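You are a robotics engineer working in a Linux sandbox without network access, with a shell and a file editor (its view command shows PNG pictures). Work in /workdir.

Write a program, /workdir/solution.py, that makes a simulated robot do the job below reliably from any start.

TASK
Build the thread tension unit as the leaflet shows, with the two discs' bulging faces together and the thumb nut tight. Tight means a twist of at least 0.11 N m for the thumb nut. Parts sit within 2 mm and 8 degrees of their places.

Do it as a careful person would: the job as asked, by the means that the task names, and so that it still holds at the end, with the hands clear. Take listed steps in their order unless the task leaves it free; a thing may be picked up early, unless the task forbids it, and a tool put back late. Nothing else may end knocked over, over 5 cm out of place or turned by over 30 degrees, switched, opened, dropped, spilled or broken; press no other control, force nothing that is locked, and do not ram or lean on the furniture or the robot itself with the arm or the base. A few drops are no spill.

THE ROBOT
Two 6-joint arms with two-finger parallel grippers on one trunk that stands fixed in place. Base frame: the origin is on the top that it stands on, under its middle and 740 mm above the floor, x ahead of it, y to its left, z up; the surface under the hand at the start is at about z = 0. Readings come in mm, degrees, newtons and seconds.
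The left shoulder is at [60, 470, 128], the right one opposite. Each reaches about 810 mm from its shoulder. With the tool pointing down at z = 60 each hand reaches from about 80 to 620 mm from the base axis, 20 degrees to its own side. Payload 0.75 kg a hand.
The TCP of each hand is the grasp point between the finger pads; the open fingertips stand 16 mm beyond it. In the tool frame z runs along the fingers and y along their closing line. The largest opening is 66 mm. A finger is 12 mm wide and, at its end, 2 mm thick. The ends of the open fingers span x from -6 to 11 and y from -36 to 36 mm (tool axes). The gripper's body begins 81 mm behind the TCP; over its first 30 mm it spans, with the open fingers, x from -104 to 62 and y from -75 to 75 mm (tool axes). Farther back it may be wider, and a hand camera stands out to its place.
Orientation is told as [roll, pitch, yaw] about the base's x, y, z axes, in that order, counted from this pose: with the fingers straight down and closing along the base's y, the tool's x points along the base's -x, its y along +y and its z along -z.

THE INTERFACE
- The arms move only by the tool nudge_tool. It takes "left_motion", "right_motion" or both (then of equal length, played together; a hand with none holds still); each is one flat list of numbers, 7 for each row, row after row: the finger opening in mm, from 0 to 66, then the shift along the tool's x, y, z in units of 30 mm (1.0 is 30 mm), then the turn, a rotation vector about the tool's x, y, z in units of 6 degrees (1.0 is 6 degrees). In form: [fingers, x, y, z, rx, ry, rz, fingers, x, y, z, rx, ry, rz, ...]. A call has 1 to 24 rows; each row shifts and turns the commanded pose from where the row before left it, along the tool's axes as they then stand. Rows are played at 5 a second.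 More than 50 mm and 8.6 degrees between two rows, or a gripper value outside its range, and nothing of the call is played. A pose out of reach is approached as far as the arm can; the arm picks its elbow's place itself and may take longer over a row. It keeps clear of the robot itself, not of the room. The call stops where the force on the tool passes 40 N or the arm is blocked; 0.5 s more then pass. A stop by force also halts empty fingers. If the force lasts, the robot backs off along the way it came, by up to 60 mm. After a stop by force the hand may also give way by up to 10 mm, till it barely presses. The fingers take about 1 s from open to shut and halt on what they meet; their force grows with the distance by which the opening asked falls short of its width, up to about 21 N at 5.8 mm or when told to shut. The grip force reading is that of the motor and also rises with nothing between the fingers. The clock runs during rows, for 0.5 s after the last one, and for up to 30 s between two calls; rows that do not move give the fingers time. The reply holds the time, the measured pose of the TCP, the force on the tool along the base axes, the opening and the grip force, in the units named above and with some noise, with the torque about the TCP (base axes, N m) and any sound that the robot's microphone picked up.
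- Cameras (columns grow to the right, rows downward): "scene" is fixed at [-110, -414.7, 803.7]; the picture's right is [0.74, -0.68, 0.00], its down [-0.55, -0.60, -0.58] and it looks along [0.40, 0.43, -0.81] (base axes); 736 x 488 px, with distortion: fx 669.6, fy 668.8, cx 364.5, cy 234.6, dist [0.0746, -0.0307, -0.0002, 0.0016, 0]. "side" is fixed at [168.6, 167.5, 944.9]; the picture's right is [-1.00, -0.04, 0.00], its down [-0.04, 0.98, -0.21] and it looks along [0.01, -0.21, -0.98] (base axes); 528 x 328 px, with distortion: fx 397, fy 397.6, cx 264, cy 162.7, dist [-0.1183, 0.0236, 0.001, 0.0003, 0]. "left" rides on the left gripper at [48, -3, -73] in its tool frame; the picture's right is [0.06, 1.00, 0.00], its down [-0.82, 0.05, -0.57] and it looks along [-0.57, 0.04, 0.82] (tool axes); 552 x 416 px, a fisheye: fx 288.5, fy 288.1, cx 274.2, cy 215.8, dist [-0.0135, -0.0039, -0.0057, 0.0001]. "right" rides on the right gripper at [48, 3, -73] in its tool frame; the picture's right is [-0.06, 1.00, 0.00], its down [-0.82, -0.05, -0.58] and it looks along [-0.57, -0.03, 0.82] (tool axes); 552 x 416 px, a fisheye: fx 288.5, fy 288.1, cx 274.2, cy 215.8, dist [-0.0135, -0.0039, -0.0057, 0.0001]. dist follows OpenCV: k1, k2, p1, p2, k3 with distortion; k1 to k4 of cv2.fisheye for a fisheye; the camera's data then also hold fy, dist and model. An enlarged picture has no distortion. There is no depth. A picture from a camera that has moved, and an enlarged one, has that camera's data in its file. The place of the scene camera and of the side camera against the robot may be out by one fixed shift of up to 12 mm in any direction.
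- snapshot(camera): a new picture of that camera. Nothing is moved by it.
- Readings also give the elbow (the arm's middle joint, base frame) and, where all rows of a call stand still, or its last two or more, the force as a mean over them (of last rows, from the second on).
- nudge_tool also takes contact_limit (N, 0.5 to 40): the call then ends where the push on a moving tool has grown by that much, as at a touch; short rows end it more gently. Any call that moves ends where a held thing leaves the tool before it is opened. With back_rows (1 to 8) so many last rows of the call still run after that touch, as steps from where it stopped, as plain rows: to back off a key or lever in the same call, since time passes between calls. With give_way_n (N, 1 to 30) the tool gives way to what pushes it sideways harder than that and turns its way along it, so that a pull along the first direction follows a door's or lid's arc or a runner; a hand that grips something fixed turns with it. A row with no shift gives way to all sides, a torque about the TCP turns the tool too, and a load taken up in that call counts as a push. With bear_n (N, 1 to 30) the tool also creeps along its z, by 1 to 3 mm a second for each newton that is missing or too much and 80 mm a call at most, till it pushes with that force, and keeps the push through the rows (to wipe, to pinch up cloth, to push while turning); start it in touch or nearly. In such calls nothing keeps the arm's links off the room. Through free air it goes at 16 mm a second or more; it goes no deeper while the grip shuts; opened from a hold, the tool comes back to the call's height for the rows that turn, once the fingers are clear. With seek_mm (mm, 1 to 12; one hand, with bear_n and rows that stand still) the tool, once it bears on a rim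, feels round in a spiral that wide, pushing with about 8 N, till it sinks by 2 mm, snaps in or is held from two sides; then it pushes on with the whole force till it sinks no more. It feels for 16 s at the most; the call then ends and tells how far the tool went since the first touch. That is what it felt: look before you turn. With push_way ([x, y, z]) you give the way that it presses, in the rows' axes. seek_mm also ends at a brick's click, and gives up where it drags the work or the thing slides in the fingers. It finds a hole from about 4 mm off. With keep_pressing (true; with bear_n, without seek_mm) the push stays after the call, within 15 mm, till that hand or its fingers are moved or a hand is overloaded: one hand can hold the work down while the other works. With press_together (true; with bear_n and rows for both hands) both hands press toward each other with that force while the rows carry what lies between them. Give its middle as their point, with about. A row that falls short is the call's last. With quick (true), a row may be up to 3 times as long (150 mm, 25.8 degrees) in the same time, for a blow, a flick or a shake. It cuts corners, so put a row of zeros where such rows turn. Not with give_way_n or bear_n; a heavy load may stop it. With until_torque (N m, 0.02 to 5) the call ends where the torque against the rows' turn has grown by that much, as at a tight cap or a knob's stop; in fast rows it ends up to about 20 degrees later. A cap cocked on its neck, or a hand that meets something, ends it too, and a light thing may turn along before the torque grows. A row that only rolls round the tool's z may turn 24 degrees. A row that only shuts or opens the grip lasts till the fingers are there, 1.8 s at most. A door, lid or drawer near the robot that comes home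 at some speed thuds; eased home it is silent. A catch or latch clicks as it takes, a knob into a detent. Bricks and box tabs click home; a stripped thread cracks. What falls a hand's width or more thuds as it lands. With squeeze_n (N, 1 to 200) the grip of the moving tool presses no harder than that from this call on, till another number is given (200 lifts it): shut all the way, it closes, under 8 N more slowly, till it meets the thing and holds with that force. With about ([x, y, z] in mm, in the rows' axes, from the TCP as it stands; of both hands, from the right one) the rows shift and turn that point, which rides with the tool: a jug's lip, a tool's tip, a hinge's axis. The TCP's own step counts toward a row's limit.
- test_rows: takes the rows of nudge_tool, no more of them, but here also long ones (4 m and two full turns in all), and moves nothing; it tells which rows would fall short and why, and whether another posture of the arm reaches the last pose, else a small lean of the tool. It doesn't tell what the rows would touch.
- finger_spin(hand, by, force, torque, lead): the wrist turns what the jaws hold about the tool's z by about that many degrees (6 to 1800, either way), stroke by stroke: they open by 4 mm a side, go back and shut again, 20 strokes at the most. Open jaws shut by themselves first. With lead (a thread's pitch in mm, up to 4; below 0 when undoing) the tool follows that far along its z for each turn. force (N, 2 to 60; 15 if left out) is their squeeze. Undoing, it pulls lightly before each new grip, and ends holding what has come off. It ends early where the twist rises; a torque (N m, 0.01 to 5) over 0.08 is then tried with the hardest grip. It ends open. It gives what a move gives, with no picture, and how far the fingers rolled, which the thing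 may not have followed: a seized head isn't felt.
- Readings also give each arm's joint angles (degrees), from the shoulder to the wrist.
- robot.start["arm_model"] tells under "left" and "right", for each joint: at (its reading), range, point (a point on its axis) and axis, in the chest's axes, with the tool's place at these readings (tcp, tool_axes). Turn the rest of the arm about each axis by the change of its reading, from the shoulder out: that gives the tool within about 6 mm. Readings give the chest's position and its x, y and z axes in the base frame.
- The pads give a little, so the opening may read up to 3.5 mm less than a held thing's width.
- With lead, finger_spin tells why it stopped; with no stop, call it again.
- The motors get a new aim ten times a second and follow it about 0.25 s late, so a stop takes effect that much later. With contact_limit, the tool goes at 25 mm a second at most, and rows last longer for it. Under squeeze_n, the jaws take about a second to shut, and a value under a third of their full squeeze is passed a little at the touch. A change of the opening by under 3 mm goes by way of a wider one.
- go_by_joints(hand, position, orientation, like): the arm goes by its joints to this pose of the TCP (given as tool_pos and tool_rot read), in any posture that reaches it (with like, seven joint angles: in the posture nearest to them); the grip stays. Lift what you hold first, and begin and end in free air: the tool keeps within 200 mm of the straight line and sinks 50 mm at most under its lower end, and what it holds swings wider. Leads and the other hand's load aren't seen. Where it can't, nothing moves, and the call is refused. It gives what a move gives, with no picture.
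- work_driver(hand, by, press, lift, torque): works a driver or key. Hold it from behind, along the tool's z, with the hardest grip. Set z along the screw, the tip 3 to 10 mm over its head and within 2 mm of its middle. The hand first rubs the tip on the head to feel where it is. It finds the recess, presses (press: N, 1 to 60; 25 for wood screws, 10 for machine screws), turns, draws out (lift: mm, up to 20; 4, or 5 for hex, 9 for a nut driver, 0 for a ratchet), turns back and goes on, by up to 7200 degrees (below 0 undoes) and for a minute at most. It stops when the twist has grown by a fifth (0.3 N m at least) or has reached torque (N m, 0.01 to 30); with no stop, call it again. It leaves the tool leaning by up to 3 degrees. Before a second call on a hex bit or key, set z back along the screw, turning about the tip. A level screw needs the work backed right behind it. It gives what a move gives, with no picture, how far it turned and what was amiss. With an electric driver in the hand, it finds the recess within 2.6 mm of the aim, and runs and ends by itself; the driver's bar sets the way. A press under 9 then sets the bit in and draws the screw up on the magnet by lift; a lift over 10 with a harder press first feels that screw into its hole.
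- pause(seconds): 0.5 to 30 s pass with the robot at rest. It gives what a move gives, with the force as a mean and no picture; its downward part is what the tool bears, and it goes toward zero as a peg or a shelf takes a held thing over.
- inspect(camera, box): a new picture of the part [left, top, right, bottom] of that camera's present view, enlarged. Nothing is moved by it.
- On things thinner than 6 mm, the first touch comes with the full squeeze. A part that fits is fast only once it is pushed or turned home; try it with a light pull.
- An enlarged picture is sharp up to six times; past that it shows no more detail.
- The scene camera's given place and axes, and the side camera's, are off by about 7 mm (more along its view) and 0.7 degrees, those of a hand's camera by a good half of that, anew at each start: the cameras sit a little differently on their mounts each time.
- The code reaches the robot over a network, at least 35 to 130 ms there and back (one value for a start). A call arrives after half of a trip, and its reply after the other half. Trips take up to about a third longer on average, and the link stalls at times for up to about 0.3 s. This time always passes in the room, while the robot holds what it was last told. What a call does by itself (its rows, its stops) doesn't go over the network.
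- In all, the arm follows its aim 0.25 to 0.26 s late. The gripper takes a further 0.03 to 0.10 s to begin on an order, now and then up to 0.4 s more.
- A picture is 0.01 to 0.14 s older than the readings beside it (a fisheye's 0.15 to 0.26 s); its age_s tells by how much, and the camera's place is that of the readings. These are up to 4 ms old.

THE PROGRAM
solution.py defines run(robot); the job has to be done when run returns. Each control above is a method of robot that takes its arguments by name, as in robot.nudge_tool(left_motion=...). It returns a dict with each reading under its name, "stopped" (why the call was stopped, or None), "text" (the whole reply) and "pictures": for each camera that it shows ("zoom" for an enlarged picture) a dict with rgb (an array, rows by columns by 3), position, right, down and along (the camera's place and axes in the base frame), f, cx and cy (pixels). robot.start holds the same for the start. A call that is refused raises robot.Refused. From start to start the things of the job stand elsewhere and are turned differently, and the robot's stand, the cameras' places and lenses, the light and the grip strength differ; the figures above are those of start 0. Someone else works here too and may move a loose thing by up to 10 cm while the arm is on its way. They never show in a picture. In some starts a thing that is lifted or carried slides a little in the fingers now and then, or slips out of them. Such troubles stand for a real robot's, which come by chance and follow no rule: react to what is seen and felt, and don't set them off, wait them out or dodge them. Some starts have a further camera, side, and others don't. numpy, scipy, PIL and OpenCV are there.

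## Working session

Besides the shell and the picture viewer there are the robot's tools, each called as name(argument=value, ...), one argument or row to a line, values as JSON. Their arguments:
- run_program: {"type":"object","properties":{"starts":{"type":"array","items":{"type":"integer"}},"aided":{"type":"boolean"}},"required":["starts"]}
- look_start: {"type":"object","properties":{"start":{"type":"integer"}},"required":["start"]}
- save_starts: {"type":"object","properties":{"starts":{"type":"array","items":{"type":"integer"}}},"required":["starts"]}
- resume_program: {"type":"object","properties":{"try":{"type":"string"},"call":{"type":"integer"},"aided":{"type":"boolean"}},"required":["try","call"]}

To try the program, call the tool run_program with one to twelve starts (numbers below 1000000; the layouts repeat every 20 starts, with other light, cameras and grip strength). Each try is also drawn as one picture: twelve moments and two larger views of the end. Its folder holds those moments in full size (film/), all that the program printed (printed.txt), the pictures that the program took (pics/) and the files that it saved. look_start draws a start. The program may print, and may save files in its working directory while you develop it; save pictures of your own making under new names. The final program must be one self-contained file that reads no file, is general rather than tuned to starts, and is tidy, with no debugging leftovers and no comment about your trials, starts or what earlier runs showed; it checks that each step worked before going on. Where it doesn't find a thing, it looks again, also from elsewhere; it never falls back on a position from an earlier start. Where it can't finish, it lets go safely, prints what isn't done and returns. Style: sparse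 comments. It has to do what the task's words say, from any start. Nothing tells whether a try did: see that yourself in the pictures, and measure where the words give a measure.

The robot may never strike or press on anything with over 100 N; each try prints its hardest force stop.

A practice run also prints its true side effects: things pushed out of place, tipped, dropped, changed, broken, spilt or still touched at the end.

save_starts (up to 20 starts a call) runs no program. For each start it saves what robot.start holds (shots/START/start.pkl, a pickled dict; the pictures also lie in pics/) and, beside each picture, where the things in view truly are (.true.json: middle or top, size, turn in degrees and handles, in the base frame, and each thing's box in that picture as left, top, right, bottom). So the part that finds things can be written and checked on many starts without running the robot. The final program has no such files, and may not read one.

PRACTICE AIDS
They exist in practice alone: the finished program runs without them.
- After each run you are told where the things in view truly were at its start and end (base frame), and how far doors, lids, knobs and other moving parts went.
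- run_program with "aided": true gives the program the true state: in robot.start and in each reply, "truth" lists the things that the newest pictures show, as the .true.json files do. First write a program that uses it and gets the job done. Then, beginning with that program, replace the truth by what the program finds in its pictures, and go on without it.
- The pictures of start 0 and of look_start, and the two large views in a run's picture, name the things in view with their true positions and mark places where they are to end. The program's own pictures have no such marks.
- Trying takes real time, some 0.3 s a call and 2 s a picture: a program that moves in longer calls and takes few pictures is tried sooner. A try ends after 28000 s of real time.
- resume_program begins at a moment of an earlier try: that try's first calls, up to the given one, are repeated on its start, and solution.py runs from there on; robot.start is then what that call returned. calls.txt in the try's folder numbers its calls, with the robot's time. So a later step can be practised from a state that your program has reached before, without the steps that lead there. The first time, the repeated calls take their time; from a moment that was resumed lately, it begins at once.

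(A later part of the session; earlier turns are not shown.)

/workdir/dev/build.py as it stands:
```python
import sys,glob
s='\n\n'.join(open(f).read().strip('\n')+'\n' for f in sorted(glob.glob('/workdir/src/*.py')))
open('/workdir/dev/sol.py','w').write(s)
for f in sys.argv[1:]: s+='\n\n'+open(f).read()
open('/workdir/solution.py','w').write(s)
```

run_program(
  starts=[110,111,112,113,114,115,116,120,125,127],
)

```text
start 110: the program ran to its end; ended at 465 s after 275 calls; force stops 0; side effects: none; picture: runs/037_start110/film.png
truly, at the start (base frame, mm): tension disc middle [270.0, -175.0, 21.0], turned -90.0 degrees; tension disc middle [260.0, 145.0, 21.0], turned -90.0 degrees; spring cup middle [325.0, -100.0, 21.0], turned -90.0 degrees; beehive spring middle [237.0, -49.0, 20.0], turned -60.0 degrees; stop washer middle [370.0, -185.0, 20.0], turned -90.0 degrees; numbered dial middle [469.0, 40.0, 18.0], turned -14.0 degrees; thumb nut middle [436.0, 103.0, 18.0], turned 98.0 degrees; tension stud holder middle [320.0, 20.0, 51.0], turned -90.0 degrees; tension unit job board middle [345.0, 20.0, 13.0], turned -90.0 degrees; tension unit leaflet middle [611.0, 54.0, 133.0], turned -91.0 degrees
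truly, at the end (base frame, mm): tension disc middle [321.0, 22.0, 48.0], turned -86.0 degrees; tension disc middle [321.0, 21.0, 50.0], turned -88.0 degrees; spring cup middle [322.0, 21.0, 56.0], turned -85.0 degrees; numbered dial middle [321.0, 22.0, 73.0], turned -61.0 degrees; thumb nut middle [321.0, 22.0, 86.0], turned -135.0 degrees; white mailer left inner wall middle [183.0, -716.0, 2.0], turned to 0.0 degrees (shut 90.0, open 0.0); white mailer left wall top middle [183.0, -745.0, 2.0], turned to 0.0 degrees (shut 90.0, open 0.0); white mailer left back ear middle [262.0, -781.0, 2.0], turned to 0.0 degrees (shut 90.0, open 0.0); white mailer left lid wing middle [343.0, -794.0, 2.0], turned to 0.0 degrees (shut 90.0, open 0.0); white mailer left outer wall middle [183.0, -775.0, 2.0], turned to -0.0 degrees (shut 90.0, open 0.0)
truly, parts that move: white mailer left inner wall turns from 90 (shut) to 0 (open) degrees: 0 at the start, 0 to 0 on the way, 0 at the end; white mailer left wall top turns from 90 (shut) to 0 (open) degrees: 0 at the start, 0 to 0 on the way, 0 at the end; white mailer left back ear turns from 90 (shut) to 0 (open) degrees: 0 at the start, 0 to 0 on the way, 0 at the end; white mailer left lid wing turns from 90 (shut) to 0 (open) degrees: 0 at the start, 0 to 0 on the way, 0 at the end; white mailer left outer wall turns from 90 (shut) to 0 (open) degrees: -0 at the start, -0 to -0 on the way, -0 at the end
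The unit is built, and the thumb nut took a twist of 0.160 N m.
left 0 pics 92 t 465 real 994

start 111: the program ran to its end; ended at 604 s after 348 calls; force stops 0; side effects: none; picture: runs/037_start111/film.png
truly, at the start (base frame, mm): tension disc middle [270.0, -125.0, 21.0], turned -90.0 degrees; tension disc middle [260.0, 195.0, 21.0], turned -90.0 degrees; spring cup middle [325.0, -50.0, 21.0], turned -90.0 degrees; beehive spring middle [357.0, 352.0, 20.0], turned -144.0 degrees; stop washer middle [370.0, -135.0, 20.0], turned -90.0 degrees; numbered dial middle [397.0, -46.0, 18.0], turned -32.0 degrees; thumb nut middle [402.0, -154.0, 18.0], turned 13.0 degrees; tension stud holder middle [320.0, 70.0, 51.0], turned -90.0 degrees; tension unit job board middle [345.0, 70.0, 13.0], turned -90.0 degrees; tension unit leaflet middle [611.0, 86.0, 133.0], turned -90.0 degrees
truly, at the end (base frame, mm): tension disc middle [321.0, 72.0, 48.0], turned -83.0 degrees; tension disc middle [321.0, 72.0, 50.0], turned -97.0 degrees; spring cup middle [321.0, 72.0, 56.0], turned -69.0 degrees; beehive spring middle [321.0, 72.0, 63.0], turned 179.0 degrees; stop washer middle [320.0, 72.0, 73.0], turned -31.0 degrees; numbered dial middle [321.0, 72.0, 73.0], turned -34.0 degrees; thumb nut middle [321.0, 72.0, 86.0], turned 106.0 degrees; white mailer left inner wall middle [183.0, -666.0, 2.0], turned to 0.0 degrees (shut 90.0, open 0.0); white mailer left wall top middle [183.0, -695.0, 2.0], turned to 0.0 degrees (shut 90.0, open 0.0); white mailer left back ear middle [262.0, -731.0, 2.0], turned to 0.0 degrees (shut 90.0, open 0.0); white mailer left lid wing middle [343.0, -744.0, 2.0], turned to 0.0 degrees (shut 90.0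, open 0.0); white mailer left outer wall middle [183.0, -725.0, 2.0], turned to -0.0 degrees (shut 90.0, open 0.0); white mailer left front ear middle [104.0, -732.0, 2.0], turned to -0.0 degrees (shut 90.0, open 0.0); white mailer lid middle [342.0, -835.0, 2.0], turned to -0.0 degrees (shut 90.0, open 0.0); white mailer back wall middle [263.0, -835.0, 2.0], turned to -0.0 degrees (shut 90.0, open 0.0); tension stud holder middle [321.0, 72.0, 51.0], turned -89.0 degrees
truly, parts that move: white mailer left inner wall turns from 90 (shut) to 0 (open) degrees: 0 at the start, 0 to 0 on the way, 0 at the end; white mailer left wall top turns from 90 (shut) to 0 (open) degrees: 0 at the start, 0 to 0 on the way, 0 at the end; white mailer left back ear turns from 90 (shut) to 0 (open) degrees: 0 at the start, 0 to 0 on the way, 0 at the end; white mailer left lid wing turns from 90 (shut) to 0 (open) degrees: 0 at the start, 0 to 0 on the way, 0 at the end; white mailer left outer wall turns from 90 (shut) to 0 (open) degrees: -0 at the start, -0 to -0 on the way, -0 at the end; white mailer left front ear turns from 90 (shut) to 0 (open) degrees: -0 at the start, -0 to -0 on the way, -0 at the end; white mailer lid turns from 90 (shut) to 0 (open) degrees: -0 at the start, -0 to -0 on the way, -0 at the end; white mailer back wall turns from 90 (shut) to 0 (open) degrees: -0 at the start, -0 to -0 on the way, -0 at the end
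Once more, as the holder is not where it was seen.
The unit is built, and the thumb nut took a twist of 0.150 N m.
left 0 pics 113 t 604 real 1212

start 112: the program ran to its end; ended at 557 s after 358 calls; force stops 0; side effects: none; picture: runs/037_start112/film.png
truly, at the start (base frame, mm): tension disc middle [170.0, -125.0, 21.0], turned -90.0 degrees; tension disc middle [160.0, 195.0, 21.0], turned -90.0 degrees; spring cup middle [225.0, -50.0, 21.0], turned -90.0 degrees; beehive spring middle [59.0, 144.0, 9.0], turned -68.0 degrees; stop washer middle [270.0, -135.0, 20.0], turned -90.0 degrees; numbered dial middle [368.0, -17.0, 18.0], turned 4.0 degrees; thumb nut middle [292.0, -181.0, 18.0], turned 25.0 degrees; tension stud holder middle [220.0, 70.0, 51.0], turned -90.0 degrees; tension unit job board middle [245.0, 70.0, 13.0], turned -90.0 degrees; tension unit leaflet middle [517.0, 76.0, 133.0], turned -88.0 degrees
truly, at the end (base frame, mm): tension disc middle [220.0, 71.0, 48.0], turned -81.0 degrees; tension disc middle [219.0, 71.0, 50.0], turned -97.0 degrees; spring cup middle [220.0, 71.0, 56.0], turned -82.0 degrees; beehive spring middle [219.0, 71.0, 63.0], turned -42.0 degrees; stop washer middle [220.0, 71.0, 73.0], turned -85.0 degrees; numbered dial middle [220.0, 71.0, 73.0], turned 51.0 degrees; thumb nut middle [219.0, 71.0, 86.0], turned 113.0 degrees; white mailer left lid wing middle [243.0, -744.0, 2.0], turned to 0.0 degrees (shut 90.0, open 0.0); white mailer left inner wall middle [83.0, -666.0, 2.0], turned to 0.0 degrees (shut 90.0, open 0.0); white mailer left back ear middle [162.0, -732.0, 2.0], turned to 0.0 degrees (shut 90.0, open 0.0); white mailer left wall top middle [83.0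, -695.0, 2.0], turned to 0.0 degrees (shut 90.0, open 0.0); white mailer left outer wall middle [83.0, -725.0, 2.0], turned to -0.0 degrees (shut 90.0, open 0.0); white mailer tuck flap middle [317.0, -835.0, 2.0], turned to -0.0 degrees (shut 90.0, open 0.0); white mailer lid middle [242.0, -835.0, 2.0], turned to -0.0 degrees (shut 90.0, open 0.0); white mailer back wall middle [163.0, -835.0, 2.0], turned to -0.0 degrees (shut 90.0, open 0.0); white mailer left front ear middle [4.0, -732.0, 2.0], turned to -0.0 degrees (shut 90.0, open 0.0)
truly, parts that move: white mailer left lid wing turns from 90 (shut) to 0 (open) degrees: 0 at the start, 0 to 0 on the way, 0 at the end; white mailer left back ear turns from 90 (shut) to 0 (open) degrees: 0 at the start, 0 to 0 on the way, 0 at the end; white mailer left inner wall turns from 90 (shut) to 0 (open) degrees: 0 at the start, 0 to 0 on the way, 0 at the end; white mailer left wall top turns from 90 (shut) to 0 (open) degrees: 0 at the start, 0 to 0 on the way, 0 at the end; white mailer left outer wall turns from 90 (shut) to 0 (open) degrees: -0 at the start, -0 to -0 on the way, -0 at the end; white mailer tuck flap turns from 90 (shut) to 0 (open) degrees: -0 at the start, -0 to -0 on the way, -0 at the end; white mailer lid turns from 90 (shut) to 0 (open) degrees: -0 at the start, -0 to -0 on the way, -0 at the end; white mailer back wall turns from 90 (shut) to 0 (open) degrees: -0 at the start, -0 to -0 on the way, -0 at the end
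Once more, as the spring is not where it was seen.
Once more, as the right arm was stopped (the held thing left the tool).
The unit is built, and the thumb nut took a twist of 0.160 N m.
left 0 pics 147 t 557 real 1208

start 113: the program ran to its end; ended at 494 s after 269 calls; force stops 0; side effects: none; picture: runs/037_start113/film.png
truly, at the start (base frame, mm): tension disc middle [170.0, -125.0, 21.0], turned -90.0 degrees; tension disc middle [160.0, 195.0, 21.0], turned -90.0 degrees; spring cup middle [225.0, -50.0, 21.0], turned -90.0 degrees; beehive spring middle [272.0, 347.0, 20.0], turned -42.0 degrees; stop washer middle [270.0, -135.0, 20.0], turned -90.0 degrees; numbered dial middle [309.0, -69.0, 18.0], turned -79.0 degrees; thumb nut middle [280.0, 102.0, 18.0], turned -93.0 degrees; tension unit leaflet middle [514.0, 87.0, 133.0], turned -90.0 degrees; tension stud holder middle [220.0, 70.0, 51.0], turned -90.0 degrees; tension unit job board middle [245.0, 70.0, 13.0], turned -90.0 degrees
truly, at the end (base frame, mm): tension disc middle [219.0, 72.0, 48.0], turned -93.0 degrees; tension disc middle [219.0, 71.0, 50.0], turned -85.0 degrees; spring cup middle [219.0, 72.0, 56.0], turned -87.0 degrees; stop washer middle [219.0, 72.0, 73.0], turned -83.0 degrees; numbered dial middle [219.0, 72.0, 73.0], turned -74.0 degrees; thumb nut middle [219.0, 71.0, 86.0], turned 91.0 degrees; white mailer left lid wing middle [243.0, -744.0, 2.0], turned to 0.0 degrees (shut 90.0, open 0.0); white mailer left back ear middle [162.0, -732.0, 2.0], turned to 0.0 degrees (shut 90.0, open 0.0); white mailer left inner wall middle [83.0, -666.0, 2.0], turned to 0.0 degrees (shut 90.0, open 0.0); white mailer left wall top middle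 [83.0, -695.0, 2.0], turned to 0.0 degrees (shut 90.0, open 0.0); white mailer left outer wall middle [83.0, -725.0, 2.0], turned to -0.0 degrees (shut 90.0, open 0.0); white mailer tuck flap middle [317.0, -835.0, 2.0], turned to -0.0 degrees (shut 90.0, open 0.0); white mailer lid middle [242.0, -835.0, 2.0], turned to -0.0 degrees (shut 90.0, open 0.0)
truly, parts that move: white mailer left lid wing turns from 90 (shut) to 0 (open) degrees: 0 at the start, 0 to 0 on the way, 0 at the end; white mailer left back ear turns from 90 (shut) to 0 (open) degrees: 0 at the start, 0 to 0 on the way, 0 at the end; white mailer left inner wall turns from 90 (shut) to 0 (open) degrees: 0 at the start, 0 to 0 on the way, 0 at the end; white mailer left wall top turns from 90 (shut) to 0 (open) degrees: 0 at the start, 0 to 0 on the way, 0 at the end; white mailer left outer wall turns from 90 (shut) to 0 (open) degrees: -0 at the start, -0 to -0 on the way, -0 at the end; white mailer tuck flap turns from 90 (shut) to 0 (open) degrees: -0 at the start, -0 to -0 on the way, -0 at the end; white mailer lid turns from 90 (shut) to 0 (open) degrees: -0 at the start, -0 to -0 on the way, -0 at the end
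The unit is built, and the thumb nut took a twist of 0.140 N m.
left 0 pics 83 t 494 real 984

start 114: the program ran to its end; ended at 559 s after 304 calls; force stops 0; side effects: none; picture: runs/037_start114/film.png
truly, at the start (base frame, mm): tension disc middle [270.0, -125.0, 21.0], turned -90.0 degrees; tension disc middle [260.0, 195.0, 21.0], turned -90.0 degrees; spring cup middle [325.0, -50.0, 21.0], turned -90.0 degrees; beehive spring middle [229.0, 71.0, 20.0], turned 169.0 degrees; stop washer middle [370.0, -135.0, 20.0], turned -90.0 degrees; numbered dial middle [200.0, 144.0, 18.0], turned 140.0 degrees; thumb nut middle [426.0, -70.0, 18.0], turned 64.0 degrees; tension stud holder middle [320.0, 70.0, 51.0], turned -90.0 degrees; tension unit job board middle [345.0, 70.0, 13.0], turned -90.0 degrees; tension unit leaflet middle [609.0, 134.0, 133.0], turned -90.0 degrees
truly, at the end (base frame, mm): tension disc middle [320.0, 72.0, 48.0], turned -85.0 degrees; tension disc middle [321.0, 71.0, 50.0], turned -88.0 degrees; spring cup middle [320.0, 72.0, 56.0], turned -91.0 degrees; beehive spring middle [320.0, 73.0, 63.0], turned -163.0 degrees; stop washer middle [320.0, 72.0, 73.0], turned -77.0 degrees; numbered dial middle [320.0, 72.0, 73.0], turned 145.0 degrees; thumb nut middle [321.0, 72.0, 86.0], turned 49.0 degrees; white mailer left inner wall middle [183.0, -666.0, 2.0], turned to 0.0 degrees (shut 90.0, open 0.0); white mailer left lid wing middle [343.0, -744.0, 2.0], turned to 0.0 degrees (shut 90.0, open 0.0); white mailer left back ear middle [262.0, -732.0, 2.0], turned to 0.0 degrees (shut 90.0, open 0.0); white mailer left wall top middle [183.0, -695.0, 2.0], turned to 0.0 degrees (shut 90.0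, open 0.0); white mailer left outer wall middle [183.0, -725.0, 2.0], turned to -0.0 degrees (shut 90.0, open 0.0); white mailer left front ear middle [103.0, -732.0, 2.0], turned to -0.0 degrees (shut 90.0, open 0.0); white mailer lid middle [342.0, -835.0, 2.0], turned to -0.0 degrees (shut 90.0, open 0.0); white mailer tuck flap middle [417.0, -835.0, 2.0], turned to -0.0 degrees (shut 90.0, open 0.0); white mailer back wall middle [263.0, -835.0, 2.0], turned to -0.0 degrees (shut 90.0, open 0.0)
truly, parts that move: white mailer left inner wall turns from 90 (shut) to 0 (open) degrees: 0 at the start, 0 to 0 on the way, 0 at the end; white mailer left wall top turns from 90 (shut) to 0 (open) degrees: 0 at the start, 0 to 0 on the way, 0 at the end; white mailer left back ear turns from 90 (shut) to 0 (open) degrees: 0 at the start, 0 to 0 on the way, 0 at the end; white mailer left lid wing turns from 90 (shut) to 0 (open) degrees: 0 at the start, 0 to 0 on the way, 0 at the end; white mailer left outer wall turns from 90 (shut) to 0 (open) degrees: -0 at the start, -0 to -0 on the way, -0 at the end; white mailer lid turns from 90 (shut) to 0 (open) degrees: -0 at the start, -0 to -0 on the way, -0 at the end; white mailer back wall turns from 90 (shut) to 0 (open) degrees: -0 at the start, -0 to -0 on the way, -0 at the end; white mailer tuck flap turns from 90 (shut) to 0 (open) degrees: -0 at the start, -0 to -0 on the way, -0 at the end
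The unit is built, and the thumb nut took a twist of 0.115 N m.
left 0 pics 93 t 559 real 1204

start 115: the program ran to its end; ended at 548 s after 306 calls; force stops 0; side effects: none; picture: runs/037_start115/film.png
truly, at the start (base frame, mm): tension disc middle [170.0, -125.0, 21.0], turned -90.0 degrees; tension disc middle [160.0, 195.0, 21.0], turned -90.0 degrees; spring cup middle [225.0, -50.0, 21.0], turned -90.0 degrees; beehive spring middle [267.0, 289.0, 20.0], turned 36.0 degrees; stop washer middle [270.0, -135.0, 20.0], turned -90.0 degrees; numbered dial middle [222.0, 147.0, 18.0], turned 121.0 degrees; thumb nut middle [335.0, 149.0, 18.0], turned 64.0 degrees; tension unit leaflet middle [520.0, 100.0, 133.0], turned -89.0 degrees; tension stud holder middle [220.0, 70.0, 51.0], turned -90.0 degrees; tension unit job board middle [245.0, 70.0, 13.0], turned -90.0 degrees
truly, at the end (base frame, mm): tension disc middle [220.0, 72.0, 48.0], turned -93.0 degrees; tension disc middle [220.0, 70.0, 50.0], turned -85.0 degrees; spring cup middle [220.0, 70.0, 56.0], turned -86.0 degrees; beehive spring middle [221.0, 71.0, 63.0], turned -6.0 degrees; stop washer middle [220.0, 72.0, 73.0], turned -80.0 degrees; numbered dial middle [220.0, 70.0, 73.0], turned 137.0 degrees; thumb nut middle [220.0, 71.0, 86.0], turned 180.0 degrees; white mailer left lid wing middle [243.0, -744.0, 2.0], turned to 0.0 degrees (shut 90.0, open 0.0); white mailer left back ear middle [162.0, -732.0, 2.0], turned to 0.0 degrees (shut 90.0, open 0.0); white mailer left inner wall middle [83.0, -666.0, 2.0], turned to 0.0 degrees (shut 90.0, open 0.0); white mailer left wall top middle [83.0, -695.0, 2.0], turned to 0.0 degrees (shut 90.0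, open 0.0); white mailer left outer wall middle [83.0, -725.0, 2.0], turned to -0.0 degrees (shut 90.0, open 0.0); white mailer tuck flap middle [317.0, -835.0, 2.0], turned to -0.0 degrees (shut 90.0, open 0.0); white mailer lid middle [242.0, -835.0, 2.0], turned to -0.0 degrees (shut 90.0, open 0.0)
truly, parts that move: white mailer left lid wing turns from 90 (shut) to 0 (open) degrees: 0 at the start, 0 to 0 on the way, 0 at the end; white mailer left inner wall turns from 90 (shut) to 0 (open) degrees: 0 at the start, 0 to 0 on the way, 0 at the end; white mailer left wall top turns from 90 (shut) to 0 (open) degrees: 0 at the start, 0 to 0 on the way, 0 at the end; white mailer left outer wall turns from 90 (shut) to 0 (open) degrees: -0 at the start, -0 to -0 on the way, -0 at the end; white mailer tuck flap turns from 90 (shut) to 0 (open) degrees: -0 at the start, -0 to -0 on the way, -0 at the end; white mailer lid turns from 90 (shut) to 0 (open) degrees: -0 at the start, -0 to -0 on the way, -0 at the end; white mailer left back ear turns from 90 (shut) to 0 (open) degrees: 0 at the start, 0 to 0 on the way, 0 at the end
The unit is built, and the thumb nut took a twist of 0.160 N m.
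left 0 pics 85 t 548 real 1107

start 116: the program ran to its end; ended at 505 s after 292 calls; force stops 0; side effects: none; picture: runs/037_start116/film.png
truly, at the start (base frame, mm): tension disc middle [270.0, -125.0, 21.0], turned -90.0 degrees; tension disc middle [260.0, 195.0, 21.0], turned -90.0 degrees; spring cup middle [325.0, -50.0, 21.0], turned -90.0 degrees; beehive spring middle [204.0, 239.0, 20.0], turned 70.0 degrees; stop washer middle [370.0, -135.0, 20.0], turned -90.0 degrees; numbered dial middle [209.0, 79.0, 18.0], turned -6.0 degrees; thumb nut middle [314.0, 160.0, 18.0], turned 74.0 degrees; tension stud holder middle [320.0, 70.0, 51.0], turned -90.0 degrees; tension unit job board middle [345.0, 70.0, 13.0], turned -90.0 degrees; tension unit leaflet middle [620.0, 35.0, 133.0], turned -90.0 degrees
truly, at the end (base frame, mm): tension disc middle [320.0, 70.0, 48.0], turned -84.0 degrees; tension disc middle [320.0, 71.0, 50.0], turned -91.0 degrees; spring cup middle [320.0, 70.0, 56.0], turned -76.0 degrees; beehive spring middle [320.0, 70.0, 63.0], turned 66.0 degrees; stop washer middle [320.0, 70.0, 73.0], turned -78.0 degrees; numbered dial middle [320.0, 70.0, 73.0], turned 1.0 degrees; thumb nut middle [319.0, 71.0, 86.0], turned 166.0 degrees; white mailer left inner wall middle [183.0, -666.0, 2.0], turned to 0.0 degrees (shut 90.0, open 0.0); white mailer left back ear middle [262.0, -732.0, 2.0], turned to 0.0 degrees (shut 90.0, open 0.0); white mailer left wall top middle [183.0, -695.0, 2.0], turned to 0.0 degrees (shut 90.0, open 0.0); white mailer left lid wing middle [343.0, -744.0, 2.0], turned to 0.0 degrees (shut 90.0, open 0.0); white mailer left outer wall middle [183.0, -725.0, 2.0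], turned to -0.0 degrees (shut 90.0, open 0.0); white mailer left front ear middle [103.0, -732.0, 2.0], turned to -0.0 degrees (shut 90.0, open 0.0); white mailer lid middle [342.0, -835.0, 2.0], turned to -0.0 degrees (shut 90.0, open 0.0)
truly, parts that move: white mailer left inner wall turns from 90 (shut) to 0 (open) degrees: 0 at the start, 0 to 0 on the way, 0 at the end; white mailer left wall top turns from 90 (shut) to 0 (open) degrees: 0 at the start, 0 to 0 on the way, 0 at the end; white mailer left back ear turns from 90 (shut) to 0 (open) degrees: 0 at the start, 0 to 0 on the way, 0 at the end; white mailer left lid wing turns from 90 (shut) to 0 (open) degrees: 0 at the start, 0 to 0 on the way, 0 at the end; white mailer left outer wall turns from 90 (shut) to 0 (open) degrees: -0 at the start, -0 to -0 on the way, -0 at the end; white mailer lid turns from 90 (shut) to 0 (open) degrees: -0 at the start, -0 to -0 on the way, -0 at the end; white mailer back wall turns from 90 (shut) to 0 (open) degrees: -0 at the start, -0 to -0 on the way, -0 at the end; white mailer tuck flap turns from 90 (shut) to 0 (open) degrees: -0 at the start, -0 to -0 on the way, -0 at the end
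Once more, as the thumb nut is not where it was seen.
The unit is built, and the thumb nut took a twist of 0.160 N m.
left 0 pics 103 t 505 real 1036

start 120: the program ran to its end; ended at 478 s after 270 calls; force stops 0; side effects: none; picture: runs/037_start120/film.png
truly, at the start (base frame, mm): tension disc middle [170.0, -175.0, 21.0], turned -90.0 degrees; tension disc middle [160.0, 145.0, 21.0], turned -90.0 degrees; spring cup middle [225.0, -100.0, 21.0], turned -90.0 degrees; beehive spring middle [74.0, 76.0, 9.0], turned -147.0 degrees; stop washer middle [270.0, -185.0, 20.0], turned -90.0 degrees; numbered dial middle [299.0, 223.0, 18.0], turned 26.0 degrees; thumb nut middle [314.0, 161.0, 18.0], turned 36.0 degrees; tension unit leaflet middle [515.0, 20.0, 133.0], turned -90.0 degrees; tension stud holder middle [220.0, 20.0, 51.0], turned -90.0 degrees; tension unit job board middle [245.0, 20.0, 13.0], turned -90.0 degrees
truly, at the end (base frame, mm): tension disc middle [219.0, 20.0, 48.0], turned -95.0 degrees; tension disc middle [220.0, 20.0, 50.0], turned -87.0 degrees; spring cup middle [220.0, 21.0, 56.0], turned -78.0 degrees; beehive spring middle [220.0, 21.0, 63.0], turned 96.0 degrees; stop washer middle [220.0, 21.0, 73.0], turned -79.0 degrees; numbered dial middle [220.0, 20.0, 73.0], turned -5.0 degrees; thumb nut middle [220.0, 21.0, 86.0], turned 131.0 degrees; white mailer left lid wing middle [243.0, -794.0, 2.0], turned to 0.0 degrees (shut 90.0, open 0.0); white mailer left inner wall middle [83.0, -716.0, 2.0], turned to 0.0 degrees (shut 90.0, open 0.0); white mailer left back ear middle [162.0, -782.0, 2.0], turned to 0.0 degrees (shut 90.0, open 0.0); white mailer left wall top middle [83.0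, -745.0, 2.0], turned to 0.0 degrees (shut 90.0, open 0.0)
truly, parts that move: white mailer left lid wing turns from 90 (shut) to 0 (open) degrees: 0 at the start, 0 to 0 on the way, 0 at the end; white mailer left inner wall turns from 90 (shut) to 0 (open) degrees: 0 at the start, 0 to 0 on the way, 0 at the end; white mailer left back ear turns from 90 (shut) to 0 (open) degrees: 0 at the start, 0 to 0 on the way, 0 at the end; white mailer left wall top turns from 90 (shut) to 0 (open) degrees: 0 at the start, 0 to 0 on the way, 0 at the end
The unit is built, and the thumb nut took a twist of 0.140 N m.
left 0 pics 86 t 478 real 960

start 125: the program ran to its end; ended at 545 s after 304 calls; force stops 0; side effects: none; picture: runs/037_start125/film.png
truly, at the start (base frame, mm): tension disc middle [220.0, -175.0, 21.0], turned -90.0 degrees; tension disc middle [210.0, 145.0, 21.0], turned -90.0 degrees; spring cup middle [275.0, -100.0, 21.0], turned -90.0 degrees; beehive spring middle [368.0, 8.0, 20.0], turned -154.0 degrees; stop washer middle [320.0, -185.0, 20.0], turned -90.0 degrees; numbered dial middle [403.0, 111.0, 18.0], turned 1.0 degrees; thumb nut middle [221.0, 216.0, 18.0], turned -156.0 degrees; tension stud holder middle [270.0, 20.0, 51.0], turned -90.0 degrees; tension unit job board middle [295.0, 20.0, 13.0], turned -90.0 degrees; tension unit leaflet middle [571.0, 18.0, 133.0], turned -90.0 degrees
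truly, at the end (base frame, mm): tension disc middle [270.0, 21.0, 48.0], turned -80.0 degrees; tension disc middle [270.0, 20.0, 50.0], turned -81.0 degrees; spring cup middle [270.0, 21.0, 56.0], turned -84.0 degrees; numbered dial middle [271.0, 20.0, 73.0], turned 24.0 degrees; thumb nut middle [270.0, 20.0, 86.0], turned -84.0 degrees; white mailer left inner wall middle [133.0, -716.0, 2.0], turned to 0.0 degrees (shut 90.0, open 0.0); white mailer left lid wing middle [293.0, -794.0, 2.0], turned to 0.0 degrees (shut 90.0, open 0.0); white mailer left back ear middle [212.0, -782.0, 2.0], turned to 0.0 degrees (shut 90.0, open 0.0); white mailer left wall top middle [133.0, -745.0, 2.0], turned to 0.0 degrees (shut 90.0, open 0.0)
truly, parts that move: white mailer left inner wall turns from 90 (shut) to 0 (open) degrees: 0 at the start, 0 to 0 on the way, 0 at the end; white mailer left lid wing turns from 90 (shut) to 0 (open) degrees: 0 at the start, 0 to 0 on the way, 0 at the end; white mailer left wall top turns from 90 (shut) to 0 (open) degrees: 0 at the start, 0 to 0 on the way, 0 at the end; white mailer left outer wall turns from 90 (shut) to 0 (open) degrees: -0 at the start, -0 to -0 on the way, -0 at the end; white mailer left back ear turns from 90 (shut) to 0 (open) degrees: 0 at the start, 0 to 0 on the way, 0 at the end
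Once more, as the dial did not go over the stud.
The unit is built, and the thumb nut took a twist of 0.140 N m.
left 0 pics 91 t 545 real 1098

start 127: the program ran to its end; ended at 491 s after 269 calls; force stops 0; side effects: none; picture: runs/037_start127/film.png
truly, at the start (base frame, mm): tension disc middle [270.0, -125.0, 21.0], turned -90.0 degrees; tension disc middle [260.0, 195.0, 21.0], turned -90.0 degrees; spring cup middle [325.0, -50.0, 21.0], turned -90.0 degrees; beehive spring middle [162.0, 229.0, 7.0], turned 100.0 degrees; stop washer middle [370.0, -135.0, 20.0], turned -90.0 degrees; numbered dial middle [430.0, -24.0, 18.0], turned -92.0 degrees; thumb nut middle [145.0, 0.0, 7.0], turned 63.0 degrees; tension stud holder middle [320.0, 70.0, 51.0], turned -90.0 degrees; tension unit job board middle [345.0, 70.0, 13.0], turned -90.0 degrees; tension unit leaflet middle [619.0, 59.0, 133.0], turned -89.0 degrees
truly, at the end (base frame, mm): tension disc middle [322.0, 74.0, 48.0], turned -83.0 degrees; tension disc middle [322.0, 74.0, 50.0], turned -85.0 degrees; spring cup middle [322.0, 74.0, 56.0], turned -86.0 degrees; beehive spring middle [322.0, 75.0, 63.0], turned -151.0 degrees; stop washer middle [322.0, 75.0, 73.0], turned -76.0 degrees; numbered dial middle [321.0, 74.0, 73.0], turned -81.0 degrees; thumb nut middle [322.0, 74.0, 86.0], turned -156.0 degrees; white mailer left inner wall middle [183.0, -666.0, 2.0], turned to 0.0 degrees (shut 90.0, open 0.0); white mailer left wall top middle [183.0, -695.0, 2.0], turned to 0.0 degrees (shut 90.0, open 0.0); white mailer left back ear middle [262.0, -732.0, 2.0], turned to 0.0 degrees (shut 90.0, open 0.0); white mailer left lid wing middle [343.0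, -744.0, 2.0], turned to 0.0 degrees (shut 90.0, open 0.0); white mailer left outer wall middle [183.0, -725.0, 2.0], turned to -0.0 degrees (shut 90.0, open 0.0); white mailer left front ear middle [103.0, -732.0, 2.0], turned to -0.0 degrees (shut 90.0, open 0.0); white mailer lid middle [342.0, -835.0, 2.0], turned to -0.0 degrees (shut 90.0, open 0.0); white mailer back wall middle [263.0, -835.0, 2.0], turned to -0.0 degrees (shut 90.0, open 0.0); white mailer tuck flap middle [417.0, -835.0, 2.0], turned to -0.0 degrees (shut 90.0, open 0.0)
truly, parts that move: white mailer left inner wall turns from 90 (shut) to 0 (open) degrees: 0 at the start, 0 to 0 on the way, 0 at the end; white mailer left back ear turns from 90 (shut) to 0 (open) degrees: 0 at the start, 0 to 0 on the way, 0 at the end; white mailer left lid wing turns from 90 (shut) to 0 (open) degrees: 0 at the start, 0 to 0 on the way, 0 at the end; white mailer left outer wall turns from 90 (shut) to 0 (open) degrees: -0 at the start, -0 to -0 on the way, -0 at the end; white mailer lid turns from 90 (shut) to 0 (open) degrees: -0 at the start, -0 to -0 on the way, -0 at the end; white mailer back wall turns from 90 (shut) to 0 (open) degrees: -0 at the start, -0 to -0 on the way, -0 at the end; white mailer tuck flap turns from 90 (shut) to 0 (open) degrees: -0 at the start, -0 to -0 on the way, -0 at the end; white mailer left front ear turns from 90 (shut) to 0 (open) degrees: -0 at the start, -0 to -0 on the way, -0 at the end
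The unit is built, and the thumb nut took a twist of 0.160 N m.
left 0 pics 94 t 490 real 1000
```

```bash
cd /workdir && python3 dev/build.py && cp solution.py dev/sol_037.py; grep -n "==\|PRINT\|STOP\|SOUND\|TEXT" runs/037_start112/trace.txt | head -40; awk '/== spring t/{f=1} f&&n<110{print;n++}' runs/037_start112/trace.txt | cut -c1-190
```

```text
1:== lower disc t 0 call 0 at [0. 0. 0.]
39:== upper disc t 58.9 call 51 at [-65.6  139.24  11.  ]
87:== spring cup t 106.5 call 84 at [  -6.28 -113.8    11.  ]
123:== spring t 144.1 call 107 at [-164.58   69.49    0.  ]
130:PRINT Once more, as the spring is not where it was seen.
133:== spring t 153.5 call 112 at [0. 0. 0.]
170:== stop washer t 204.9 call 165 at [  48.74 -195.36   11.  ]
208:== dial t 242.3 call 190 at [147.2  -81.14  11.  ]
243:== thumb nut t 270.9 call 209 at [  61.82 -249.07   11.  ]
255:    STOP nudge_tool stopped in row 18 (right hand): the held thing left the tool; the commanded pose is now the measured one
256:PRINT Once more, as the right arm was stopped (the held thing left the tool).
259:== thumb nut t 296.7 call 219 at [0. 0. 0.]
334:    STOP nudge_tool stopped in row 15 (left hand): the torque grew by the amount asked; the commanded pose is now the measured one
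342:    STOP nudge_tool stopped in row 3 (left hand): the torque grew by the amount asked; the commanded pose is now the measured one
348:    STOP nudge_tool stopped in row 5 (left hand): the torque grew by the amount asked; the commanded pose is now the measured one
353:    STOP nudge_tool stopped in row 7 (left hand): the torque grew by the amount asked; the commanded pose is now the measured one
358:    STOP nudge_tool stopped in row 6 (left hand): the torque grew by the amount asked; the commanded pose is now the measured one
363:    STOP nudge_tool stopped in row 8 (left hand): the torque grew by the amount asked; the commanded pose is now the measured one
374:    STOP nudge_tool stopped in row 8 (left hand): the torque grew by the amount asked; the commanded pose is now the measured one
380:    STOP nudge_tool stopped in row 10 (left hand): the torque grew by the amount asked; the commanded pose is now the measured one
384:PRINT The unit is built, and the thumb nut took a twist of 0.160 N m.
385:PRINT left 0 pics 147 t 557 real 1208
== spring t 144.1 call 107 at [-164.58   69.49    0.  ]
   plan left roll 85 lean -0 True room 28
  > hover call 107 t 144
    land [ 0.82 -1.31 -0.22]
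    sight 0.23 n51 shift [35.63 -0.52  4.43] [-1.49 -0.67 -0.27] sd [1.32 1.47 2.01 0.39 0.34 0.42]
  > recognise call 110 t 149
    fit#52 recognise 0.16 at [-154.31   79.49    2.99] d [ 9.63 10.74  2.99] tilt 0.1
PRINT Once more, as the spring is not where it was seen.
  > recover call 110 t 149
    slide miss [-0.53  3.21  0.31] op 38.0
== spring t 153.5 call 112 at [0. 0. 0.]
  > survey call 112 t 154
  > calibrate call 136 t 157
    tips [ 3.63  0.02 16.12] 0.88
    sight 0.47 n144 shift [38.82  5.17  0.67] [-0.45 -3.26 -0.22] sd [0.8  1.2  0.51 0.17 0.21 0.18]
    land [-2.42  0.68  1.45]
    sight 0.53 n144 shift [39.17  4.29  0.61] [-0.57 -3.27  0.02] sd [0.6  1.02 0.52 0.1  0.17 0.1 ]
   found [-0.56 -0.35] {'lower disc': ([-49.0, -195.0, 19.0], 0.95), 'thumb nut': ([62.0, -249.0, 11.0], 0.99), 'spring cup': ([-6.0, -114.0, 11.0], 0.93), 'stop washer': ([49.0, -195.0, 11.
   plan left roll -5 lean -0 True room 23
  > hover call 147 t 176
    land [ 1.15 -1.13 -0.45]
    sight 0.36 n57 shift [33.93 -5.37  1.33] [-2.05 -2.22 -1.13] sd [1.06 2.   1.77 0.44 0.49 0.25]
  > recognise call 150 t 182
    fit#83 recognise 0.65 at [-177.17  170.32    0.9 ] d [0.16 0.13 0.9 ] tilt 0.1
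  > grasp call 150 t 182
    land [ 0.77 -1.65 -0.65]
    land [ 0.41  0.16 -0.55]
    slide miss [-0.16  1.8   0.9 ] op 15.4
  > thread call 154 t 190
  > align call 154 t 190
    land [-2.04  1.43  2.35]
    sight 0.50 n113 shift [40.14  4.05  1.12] [-0.71 -3.11 -0.07] sd [0.32 0.36 0.38 0.11 0.13 0.13]
    fit#85 align 0.81 at [ -3.35   0.9  108.58] d [0.32 0.03 1.19] tilt 0.6
    held [-1.46  0.03  0.68] axis [ 0. -0.] true None holder [] off [-3.08  0.49 17.76]
    holder True [-0.02 -0.28] 0.0 z 1.06 [-0.79 -3.04 -0.06]
    land [-0.06 -0.04  0.08]
    fit#86 align 0.81 at [-0.43  0.47 93.82] d [-0.33  0.45  0.93] tilt 0.2
    held [-1.29 -0.01  0.39] axis [ 0. -0.] true None holder [] off [-0.21  0.16  3.18]
    holder True [0.24 0.14] 0.2 z 1.01 [-0.84 -2.98 -0.06]
    dip 9.1 tips [-0.47  2.15 84.3 ]
    fit#87 thread 0.81 at [-0.09  1.27 84.47] d [-0.18  0.26  0.59] tilt 1.2
    held [-1.2  -0.01  0.21] axis [ 0. -0.] true None holder [] off [ 0.05  1.08 -5.94]
    slide miss [-0.06 -0.15  0.31] op 15.4
    slide miss [-0.66  1.71 -1.66] op 30.4
  > is_seated call 164 t 205
    holder True [ 0.29 -0.07] 0.2 z 0.80 [-0.88 -2.94 -0.06]
   seated True
== stop washer t 204.9 call 165 at [  48.74 -195.36   11.  ]
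   plan right roll 6 lean 10 True room 22
  > hover call 165 t 205
  > calibrate call 166 t 208
    tips [ 3.86 -0.02 16.14] 0.77
    sight 0.59 n167 shift [40.05 23.87  1.88] [ 3.4  -2.01  0.5 ] sd [0.7  1.08 0.44 0.09 0.19 0.09]
    land [-0.92  0.96  1.6 ]
    sight 0.34 n80 shift [41.92 22.28  2.16] [ 3.08 -2.48  0.78] sd [1.65 1.8  0.96 0.18 0.37 0.29]
  > recognise call 173 t 218
    fit#92 recognise 0.83 at [  50.13 -207.44   18.77] d [-0.57 -0.4  -0.23] tilt 0.1
  > grasp call 173 t 218
    land [-0.49  0.44  1.18]
    land [ 0.38 -0.78 -0.32]
    slide miss [-1.02 -0.88  0.7 ] op 16.8
  > thread call 177 t 226
  > align call 177 t 226
    land [-0.23  0.6  -2.82]
    sight 0.44 n97 shift [35.28 21.69  4.59] [ 3.87 -1.57  0.71] sd [0.28 1.68 0.44 0.14 0.15 0.17]
    fit#94 align 0.74 at [ -3.87   2.33 103.99] d [ 1.22  0.96 -0.25] tilt 0.4
    held [-2.81 -0.07 -1.98] axis [-0.17  0.  ] true None holder [] off [-3.91  2.24 14.13]
    holder True [ 0.31 -2.71] 0.4 z 4.51 [ 3.84 -1.58  0.72]
    land [ 0.46 -0.15  0.75]
    fit#95 align 0.81 at [ 0.53  0.16 93.16] d [ 0.09  0.3  -0.39] tilt 0.1
    held [-2.92 -0.04 -1.79] axis [-0.18  0.  ] true None holder [] off [0.45 0.01 3.38]
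    holder True [ 0.11 -3.  ] 0.4 z 5.00 [ 3.83 -1.58  0.72]
    land [-0.04  0.13  1.67]
    fit#96 align 0.77 at [ 0.05  0.31 94.2 ] d [ 0.08  0.2  -0.27] tilt 0.2
    held [-3.   -0.03 -1.66] axis [-0.18  0.  ] true None holder [] off [-0.    0.2   4.35]
    holder True [ 0.35 -2.79] 0.4 z 4.89 [ 3.83 -1.58  0.72]
    dip 10.2 tips [-0.92 -3.11 80.7 ]
    fit#97 thread 0.77 at [ 0.08 -0.61 82.74] d [-0.02  0.   -0.07] tilt 1.1
    held [-2.96 -0.01 -1.63] axis [-0.18  0.01] true None holder [] off [ 0.06 -0.64 -7.22]
    slide miss [-0.11  0.34 -1.19] op 16.8
    slide miss [-0.81 -0.38 -4.11] op 31.6
  > is_seated call 189 t 242
    holder True [-0.39 -2.89] 0.4 z 4.77 [ 3.79 -1.59  0.72]
    fit#98 is_seated 0.74 at [0.57 2.72 0.68] d [ 0.18 -0.18  0.68] tilt 0.1
   seated True
== dial t 242.3 call 190 at [147.2  -81.14  11.  ]
   plan right roll -37 lean 18 True room 22
  > hover call 190 t 242
    land [-1.02  0.11  0.73]
    sight 0.37 n25 shift [38.96 22.66  3.41] [ 3.22 -2.23  1.35] sd [1.4  2.   1.5  0.38 0.49 0.36]
  > recognise call 193 t 247
    fit#100 recognise 0.80 at [150.25 -90.04   9.68] d [ 0.07  0.05 -1.32] tilt 0.3
  > grasp call 193 t 247
    land [ 0.65 -0.89 -0.47]
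    slide miss [-0.92 -1.08 -3.  ] op 31.0
  > thread call 196 t 253
  > align call 196 t 253
    land [ 1.07 -0.54 -1.2 ]
    sight 0.59 n126 shift [33.99 22.57  6.51] [ 3.95 -1.76  0.81] sd [0.28 0.47 0.36 0.1  0.13 0.13]
    fit#102 align 0.64 at [  0.42  -0.45 104.22] d [1.39 0.22 0.58] tilt 0.3
    fit#102 align 0.67 at [  0.58   0.05 103.77] d [-0.17 -0.4   0.36] tilt 1.2
    held [ 0.44 -0.18  4.49] axis [-0.31 -0.  ] true None holder [] off [ 0.45 -0.39 14.15]
    holder True [-0.37 -1.75] 0.3 z 6.16 [ 3.9  -1.75  0.81]
    land [-0.23  0.04  1.5 ]
    fit#103 align 0.68 at [-0.28  0.23 94.31] d [-0.11  0.07 -0.01] tilt 0.6
    held [ 0.42 -0.05  4.5 ] axis [-0.31  0.  ] true None holder [] off [-0.28  0.23  4.31]
    holder True [ 0.03 -1.89] 0.2 z 6.21 [ 3.85 -1.75  0.81]
    land [-0.45  0.14  0.34]
    fit#104 align 0.64 at [-0.3   0.07 93.22] d [ 0.15 -0.13  0.07] tilt 0.4
    held [ 0.45 -0.24  4.42] axis [-0.31 -0.01] true None holder [] off [-0.29  0.08  3.21]
```

```bash
cd /workdir && awk '/screw_on/{f=1} f' runs/037_start114/trace.txt | grep -v "fit#\|sight\|holder True" | cut -c1-170 | tail -90
```

```text
  > screw_on call 194 t 315
  > align call 194 t 315
    land [-0.49 -0.08  0.74]
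    held [-4.47  0.11  4.26] axis [-0. -0.] true None holder [] off [ 0.17  1.63 15.35]
    land [0.45 1.16 0.5 ]
    land [ 0.36  0.26 -0.6 ]
    held [-4.19  0.14  3.93] axis [-0.01 -0.01] true None holder [] off [0.22 0.   2.53]
    dip 7.8 tips [-1.17 -4.22 89.59]
   spin free True wrist 124
   nut [ 0.59 -1.78 85.76] true [] holder []
    land [ 0.37 -0.42  0.35]
   spin free True wrist 124
   nut [ 0.36 -2.18 84.99] true [] holder []
    land [-0.01 -0.72  2.32]
    land [ 0.49  0.48 -0.48]
   spin free True wrist 124
   nut [ 0.71 -1.71 84.21] true [] holder []
    land [-1.06  0.01  1.39]
    land [ 0.24  0.02 -0.31]
   spin free True wrist 124
   nut [ 0.85 -1.65 83.38] true [] holder []
    land [-0.   -0.05  0.72]
   spin free True wrist 124
   nut [ 0.61 -1.6  82.65] true [] holder []
    land [-0.16 -0.7   0.76]
   spin free True wrist 124
   nut [ 0.66 -1.56 81.96] true [] holder []
    land [-0.02  1.06  1.45]
    land [0.18 0.96 0.85]
    land [-0.81 -0.64  0.75]
    land [ 0.39  0.56 -0.35]
   spin free True wrist 124
   nut [ 2.   -0.18 81.28] true [] holder []
    land [-0.57  0.89  1.33]
    land [0.34 0.19 0.33]
   spin free True wrist 124
   nut [ 1.57 -0.46 80.66] true [] holder []
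    land [-0.03 -0.34  0.55]
    STOP nudge_tool stopped in row 15 (left hand): the torque grew by the amount asked; the commanded pose is now the measured one
   spin free False wrist 125
   nut [ 2.2  -0.72 80.41] true [] holder []
    land [ 0.78 -0.51 -4.3 ]
    land [ 0.57  0.29 -3.6 ]
    land [-0.52 -0.82 -0.8 ]
    land [ 0.48 -0.11 -0.9 ]
    STOP nudge_tool stopped in row 7 (left hand): the torque grew by the amount asked; the commanded pose is now the measured one
   wrench 0.1 True
   nut [ 2.16 -0.47 80.31] true [] holder []
    land [ 0.14  0.33 -0.9 ]
    STOP nudge_tool stopped in row 8 (left hand): the torque grew by the amount asked; the commanded pose is now the measured one
   wrench 0.115 True
   nut [ 2.01 -0.44 80.18] true [] holder []
    land [-0.71  0.9  -0.37]
    land [0.79 2.2  0.03]
    land [-0.7  -0.5  -0.17]
    land [-0.49 -1.5  -0.27]
    land [ 0.1   0.2  -0.37]
   wrench 0.13 False
   nut [ 2.23 -0.32 80.33] true [] holder []
    land [0.89 0.22 0.48]
    land [-0.21  0.21  0.38]
   wrench 0.13 False
   nut [ 2.15 -0.68 79.92] true [] holder []
    land [ 0.87 -1.03  0.59]
    land [-0.13 -0.33 -0.11]
   wrench 0.13 False
   nut [ 2.07 -0.18 80.1 ] true [] holder []
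    land [1.74 0.49 0.31]
    land [-0.05 -0.62 -0.89]
   wrench 0.13 False
   nut [ 1.77 -0.56 80.26] true [] holder []
    land [ 1.22 -0.83  0.45]
    land [ 0.12 -0.04 -0.05]
   wrench 0.13 False
   nut [ 1.78 -0.33 80.17] true [] holder []
    land [ 1.43 -0.47  1.04]
    land [-0.38  0.12 -0.06]
   wrench 0.13 False
    slide miss [-0.5  0.5 -2.7] op 31.7
  > leave call 302 t 554
PRINT The unit is built, and the thumb nut took a twist of 0.115 N m.
PRINT left 0 pics 93 t 559 real 1204
```

```bash
cd /workdir && cat dev/t26.py; sed -n 243,275p runs/037_start112/trace.txt | cut -c1-170; ls runs/037_start114
```

```text
import sys,re,glob,numpy as np
for f in sorted(sum((glob.glob('/workdir/runs/%s_*/trace.txt'%r) for r in sys.argv[1:]),[])):
    T=open(f).read()
    if '> screw_on' not in T: continue
    T=T[T.rindex('> screw_on'):]
    H=re.findall(r"held .* true \(\[(.*?)\], (.*?), (.*?)\) holder \[(.*)\] off",T)[-1]
    y0=float(H[1]); h0=re.search(r"\], (.*?),",H[3]); h0=float(h0[1]) if h0 else None
    out=[];act='';h=h0
    for l in T.split('\n'):
        m=re.search(r"nut \[(.*?)\] true \[\(\[(.*?)\], (.*?), (.*?)\)\] holder \[(.*)\]",l)
        if m:
            hh=re.search(r"\], (.*?),",m[5]); h=float(hh[1]) if hh else h
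            if act!='free': out.append('%s:%d'%(act,((y0-float(m[3]))-((h0-h) if h0 else 0)+100)%360-100))
        if 'spin free' in l: act='free' if 'True' in l else 'FIRM'
        if l.startswith('   wrench'): w=l.split(); act=w[1][1:]+('' if w[2]=='True' else 'X')
    print(f[14:25],'tilt',H[2],' '.join(out),act)
== thumb nut t 270.9 call 209 at [  61.82 -249.07   11.  ]
   plan right roll 27 lean -0 False room 26
  > hover call 209 t 271
    land [ 0.03 -0.66  1.07]
    sight 0.30 n68 shift [44.41 23.91 -0.3 ] [ 2.9  -2.72  0.86] sd [1.58 0.63 1.47 0.26 0.44 0.28]
  > recognise call 212 t 275
    fit#108 recognise 0.67 at [  73.19 -249.12   10.16] d [ 0.63  0.13 -0.84] tilt 0.0
  > grasp call 212 t 275
    land [-0.81  0.91  1.46]
    land [-0.31  0.7   0.86]
    slide miss [-1.22 -1.07 -1.6 ] op 16.8
  > set_down call 216 t 284
    STOP nudge_tool stopped in row 18 (right hand): the held thing left the tool; the commanded pose is now the measured one
PRINT Once more, as the right arm was stopped (the held thing left the tool).
  > recover call 217 t 292
    slide miss [-2.3  -0.05 -1.81] op 31.9
== thumb nut t 296.7 call 219 at [0. 0. 0.]
  > survey call 219 t 297
   found [-0.56 -0.44] {'lower disc': ([-49.0, -195.0, 19.0], 0.95), 'thumb nut': ([73.0, -66.0, 11.0], 0.99), 'spring cup': ([-6.0, -114.0, 11.0], 0.93), 'stop washer': 
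   plan left roll -10 lean -0 True room 21
  > hover call 235 t 301
  > calibrate call 235 t 301
    tips [ 3.53  0.02 16.4 ] 0.93
    sight 0.48 n135 shift [-10.69   0.71   1.45] [-1.73 -2.64 -1.71] sd [0.98 1.32 1.11 0.1  0.33 0.15]
    land [-2.63  0.9   0.02]
    sight 0.42 n56 shift [-13.86  -3.95   3.71] [-1.04 -2.51 -1.4 ] sd [3.83 5.67 3.18 0.68 0.7  0.73]
  > recognise call 242 t 317
    fit#126 recognise 0.66 at [ 72.06 -53.01  13.66] d [-0.65  0.72  2.66] tilt 0.1
  > grasp call 242 t 317
    land [ 0.33 -1.04  0.58]
    land [-0.55  0.87 -1.42]
    land [ 0.03 -1.03  0.48]
    land [ 0.23 -0.34  1.28]
calls.txt
film
film.png
log.pkl
pics
printed.txt
solution.py
trace.txt
```

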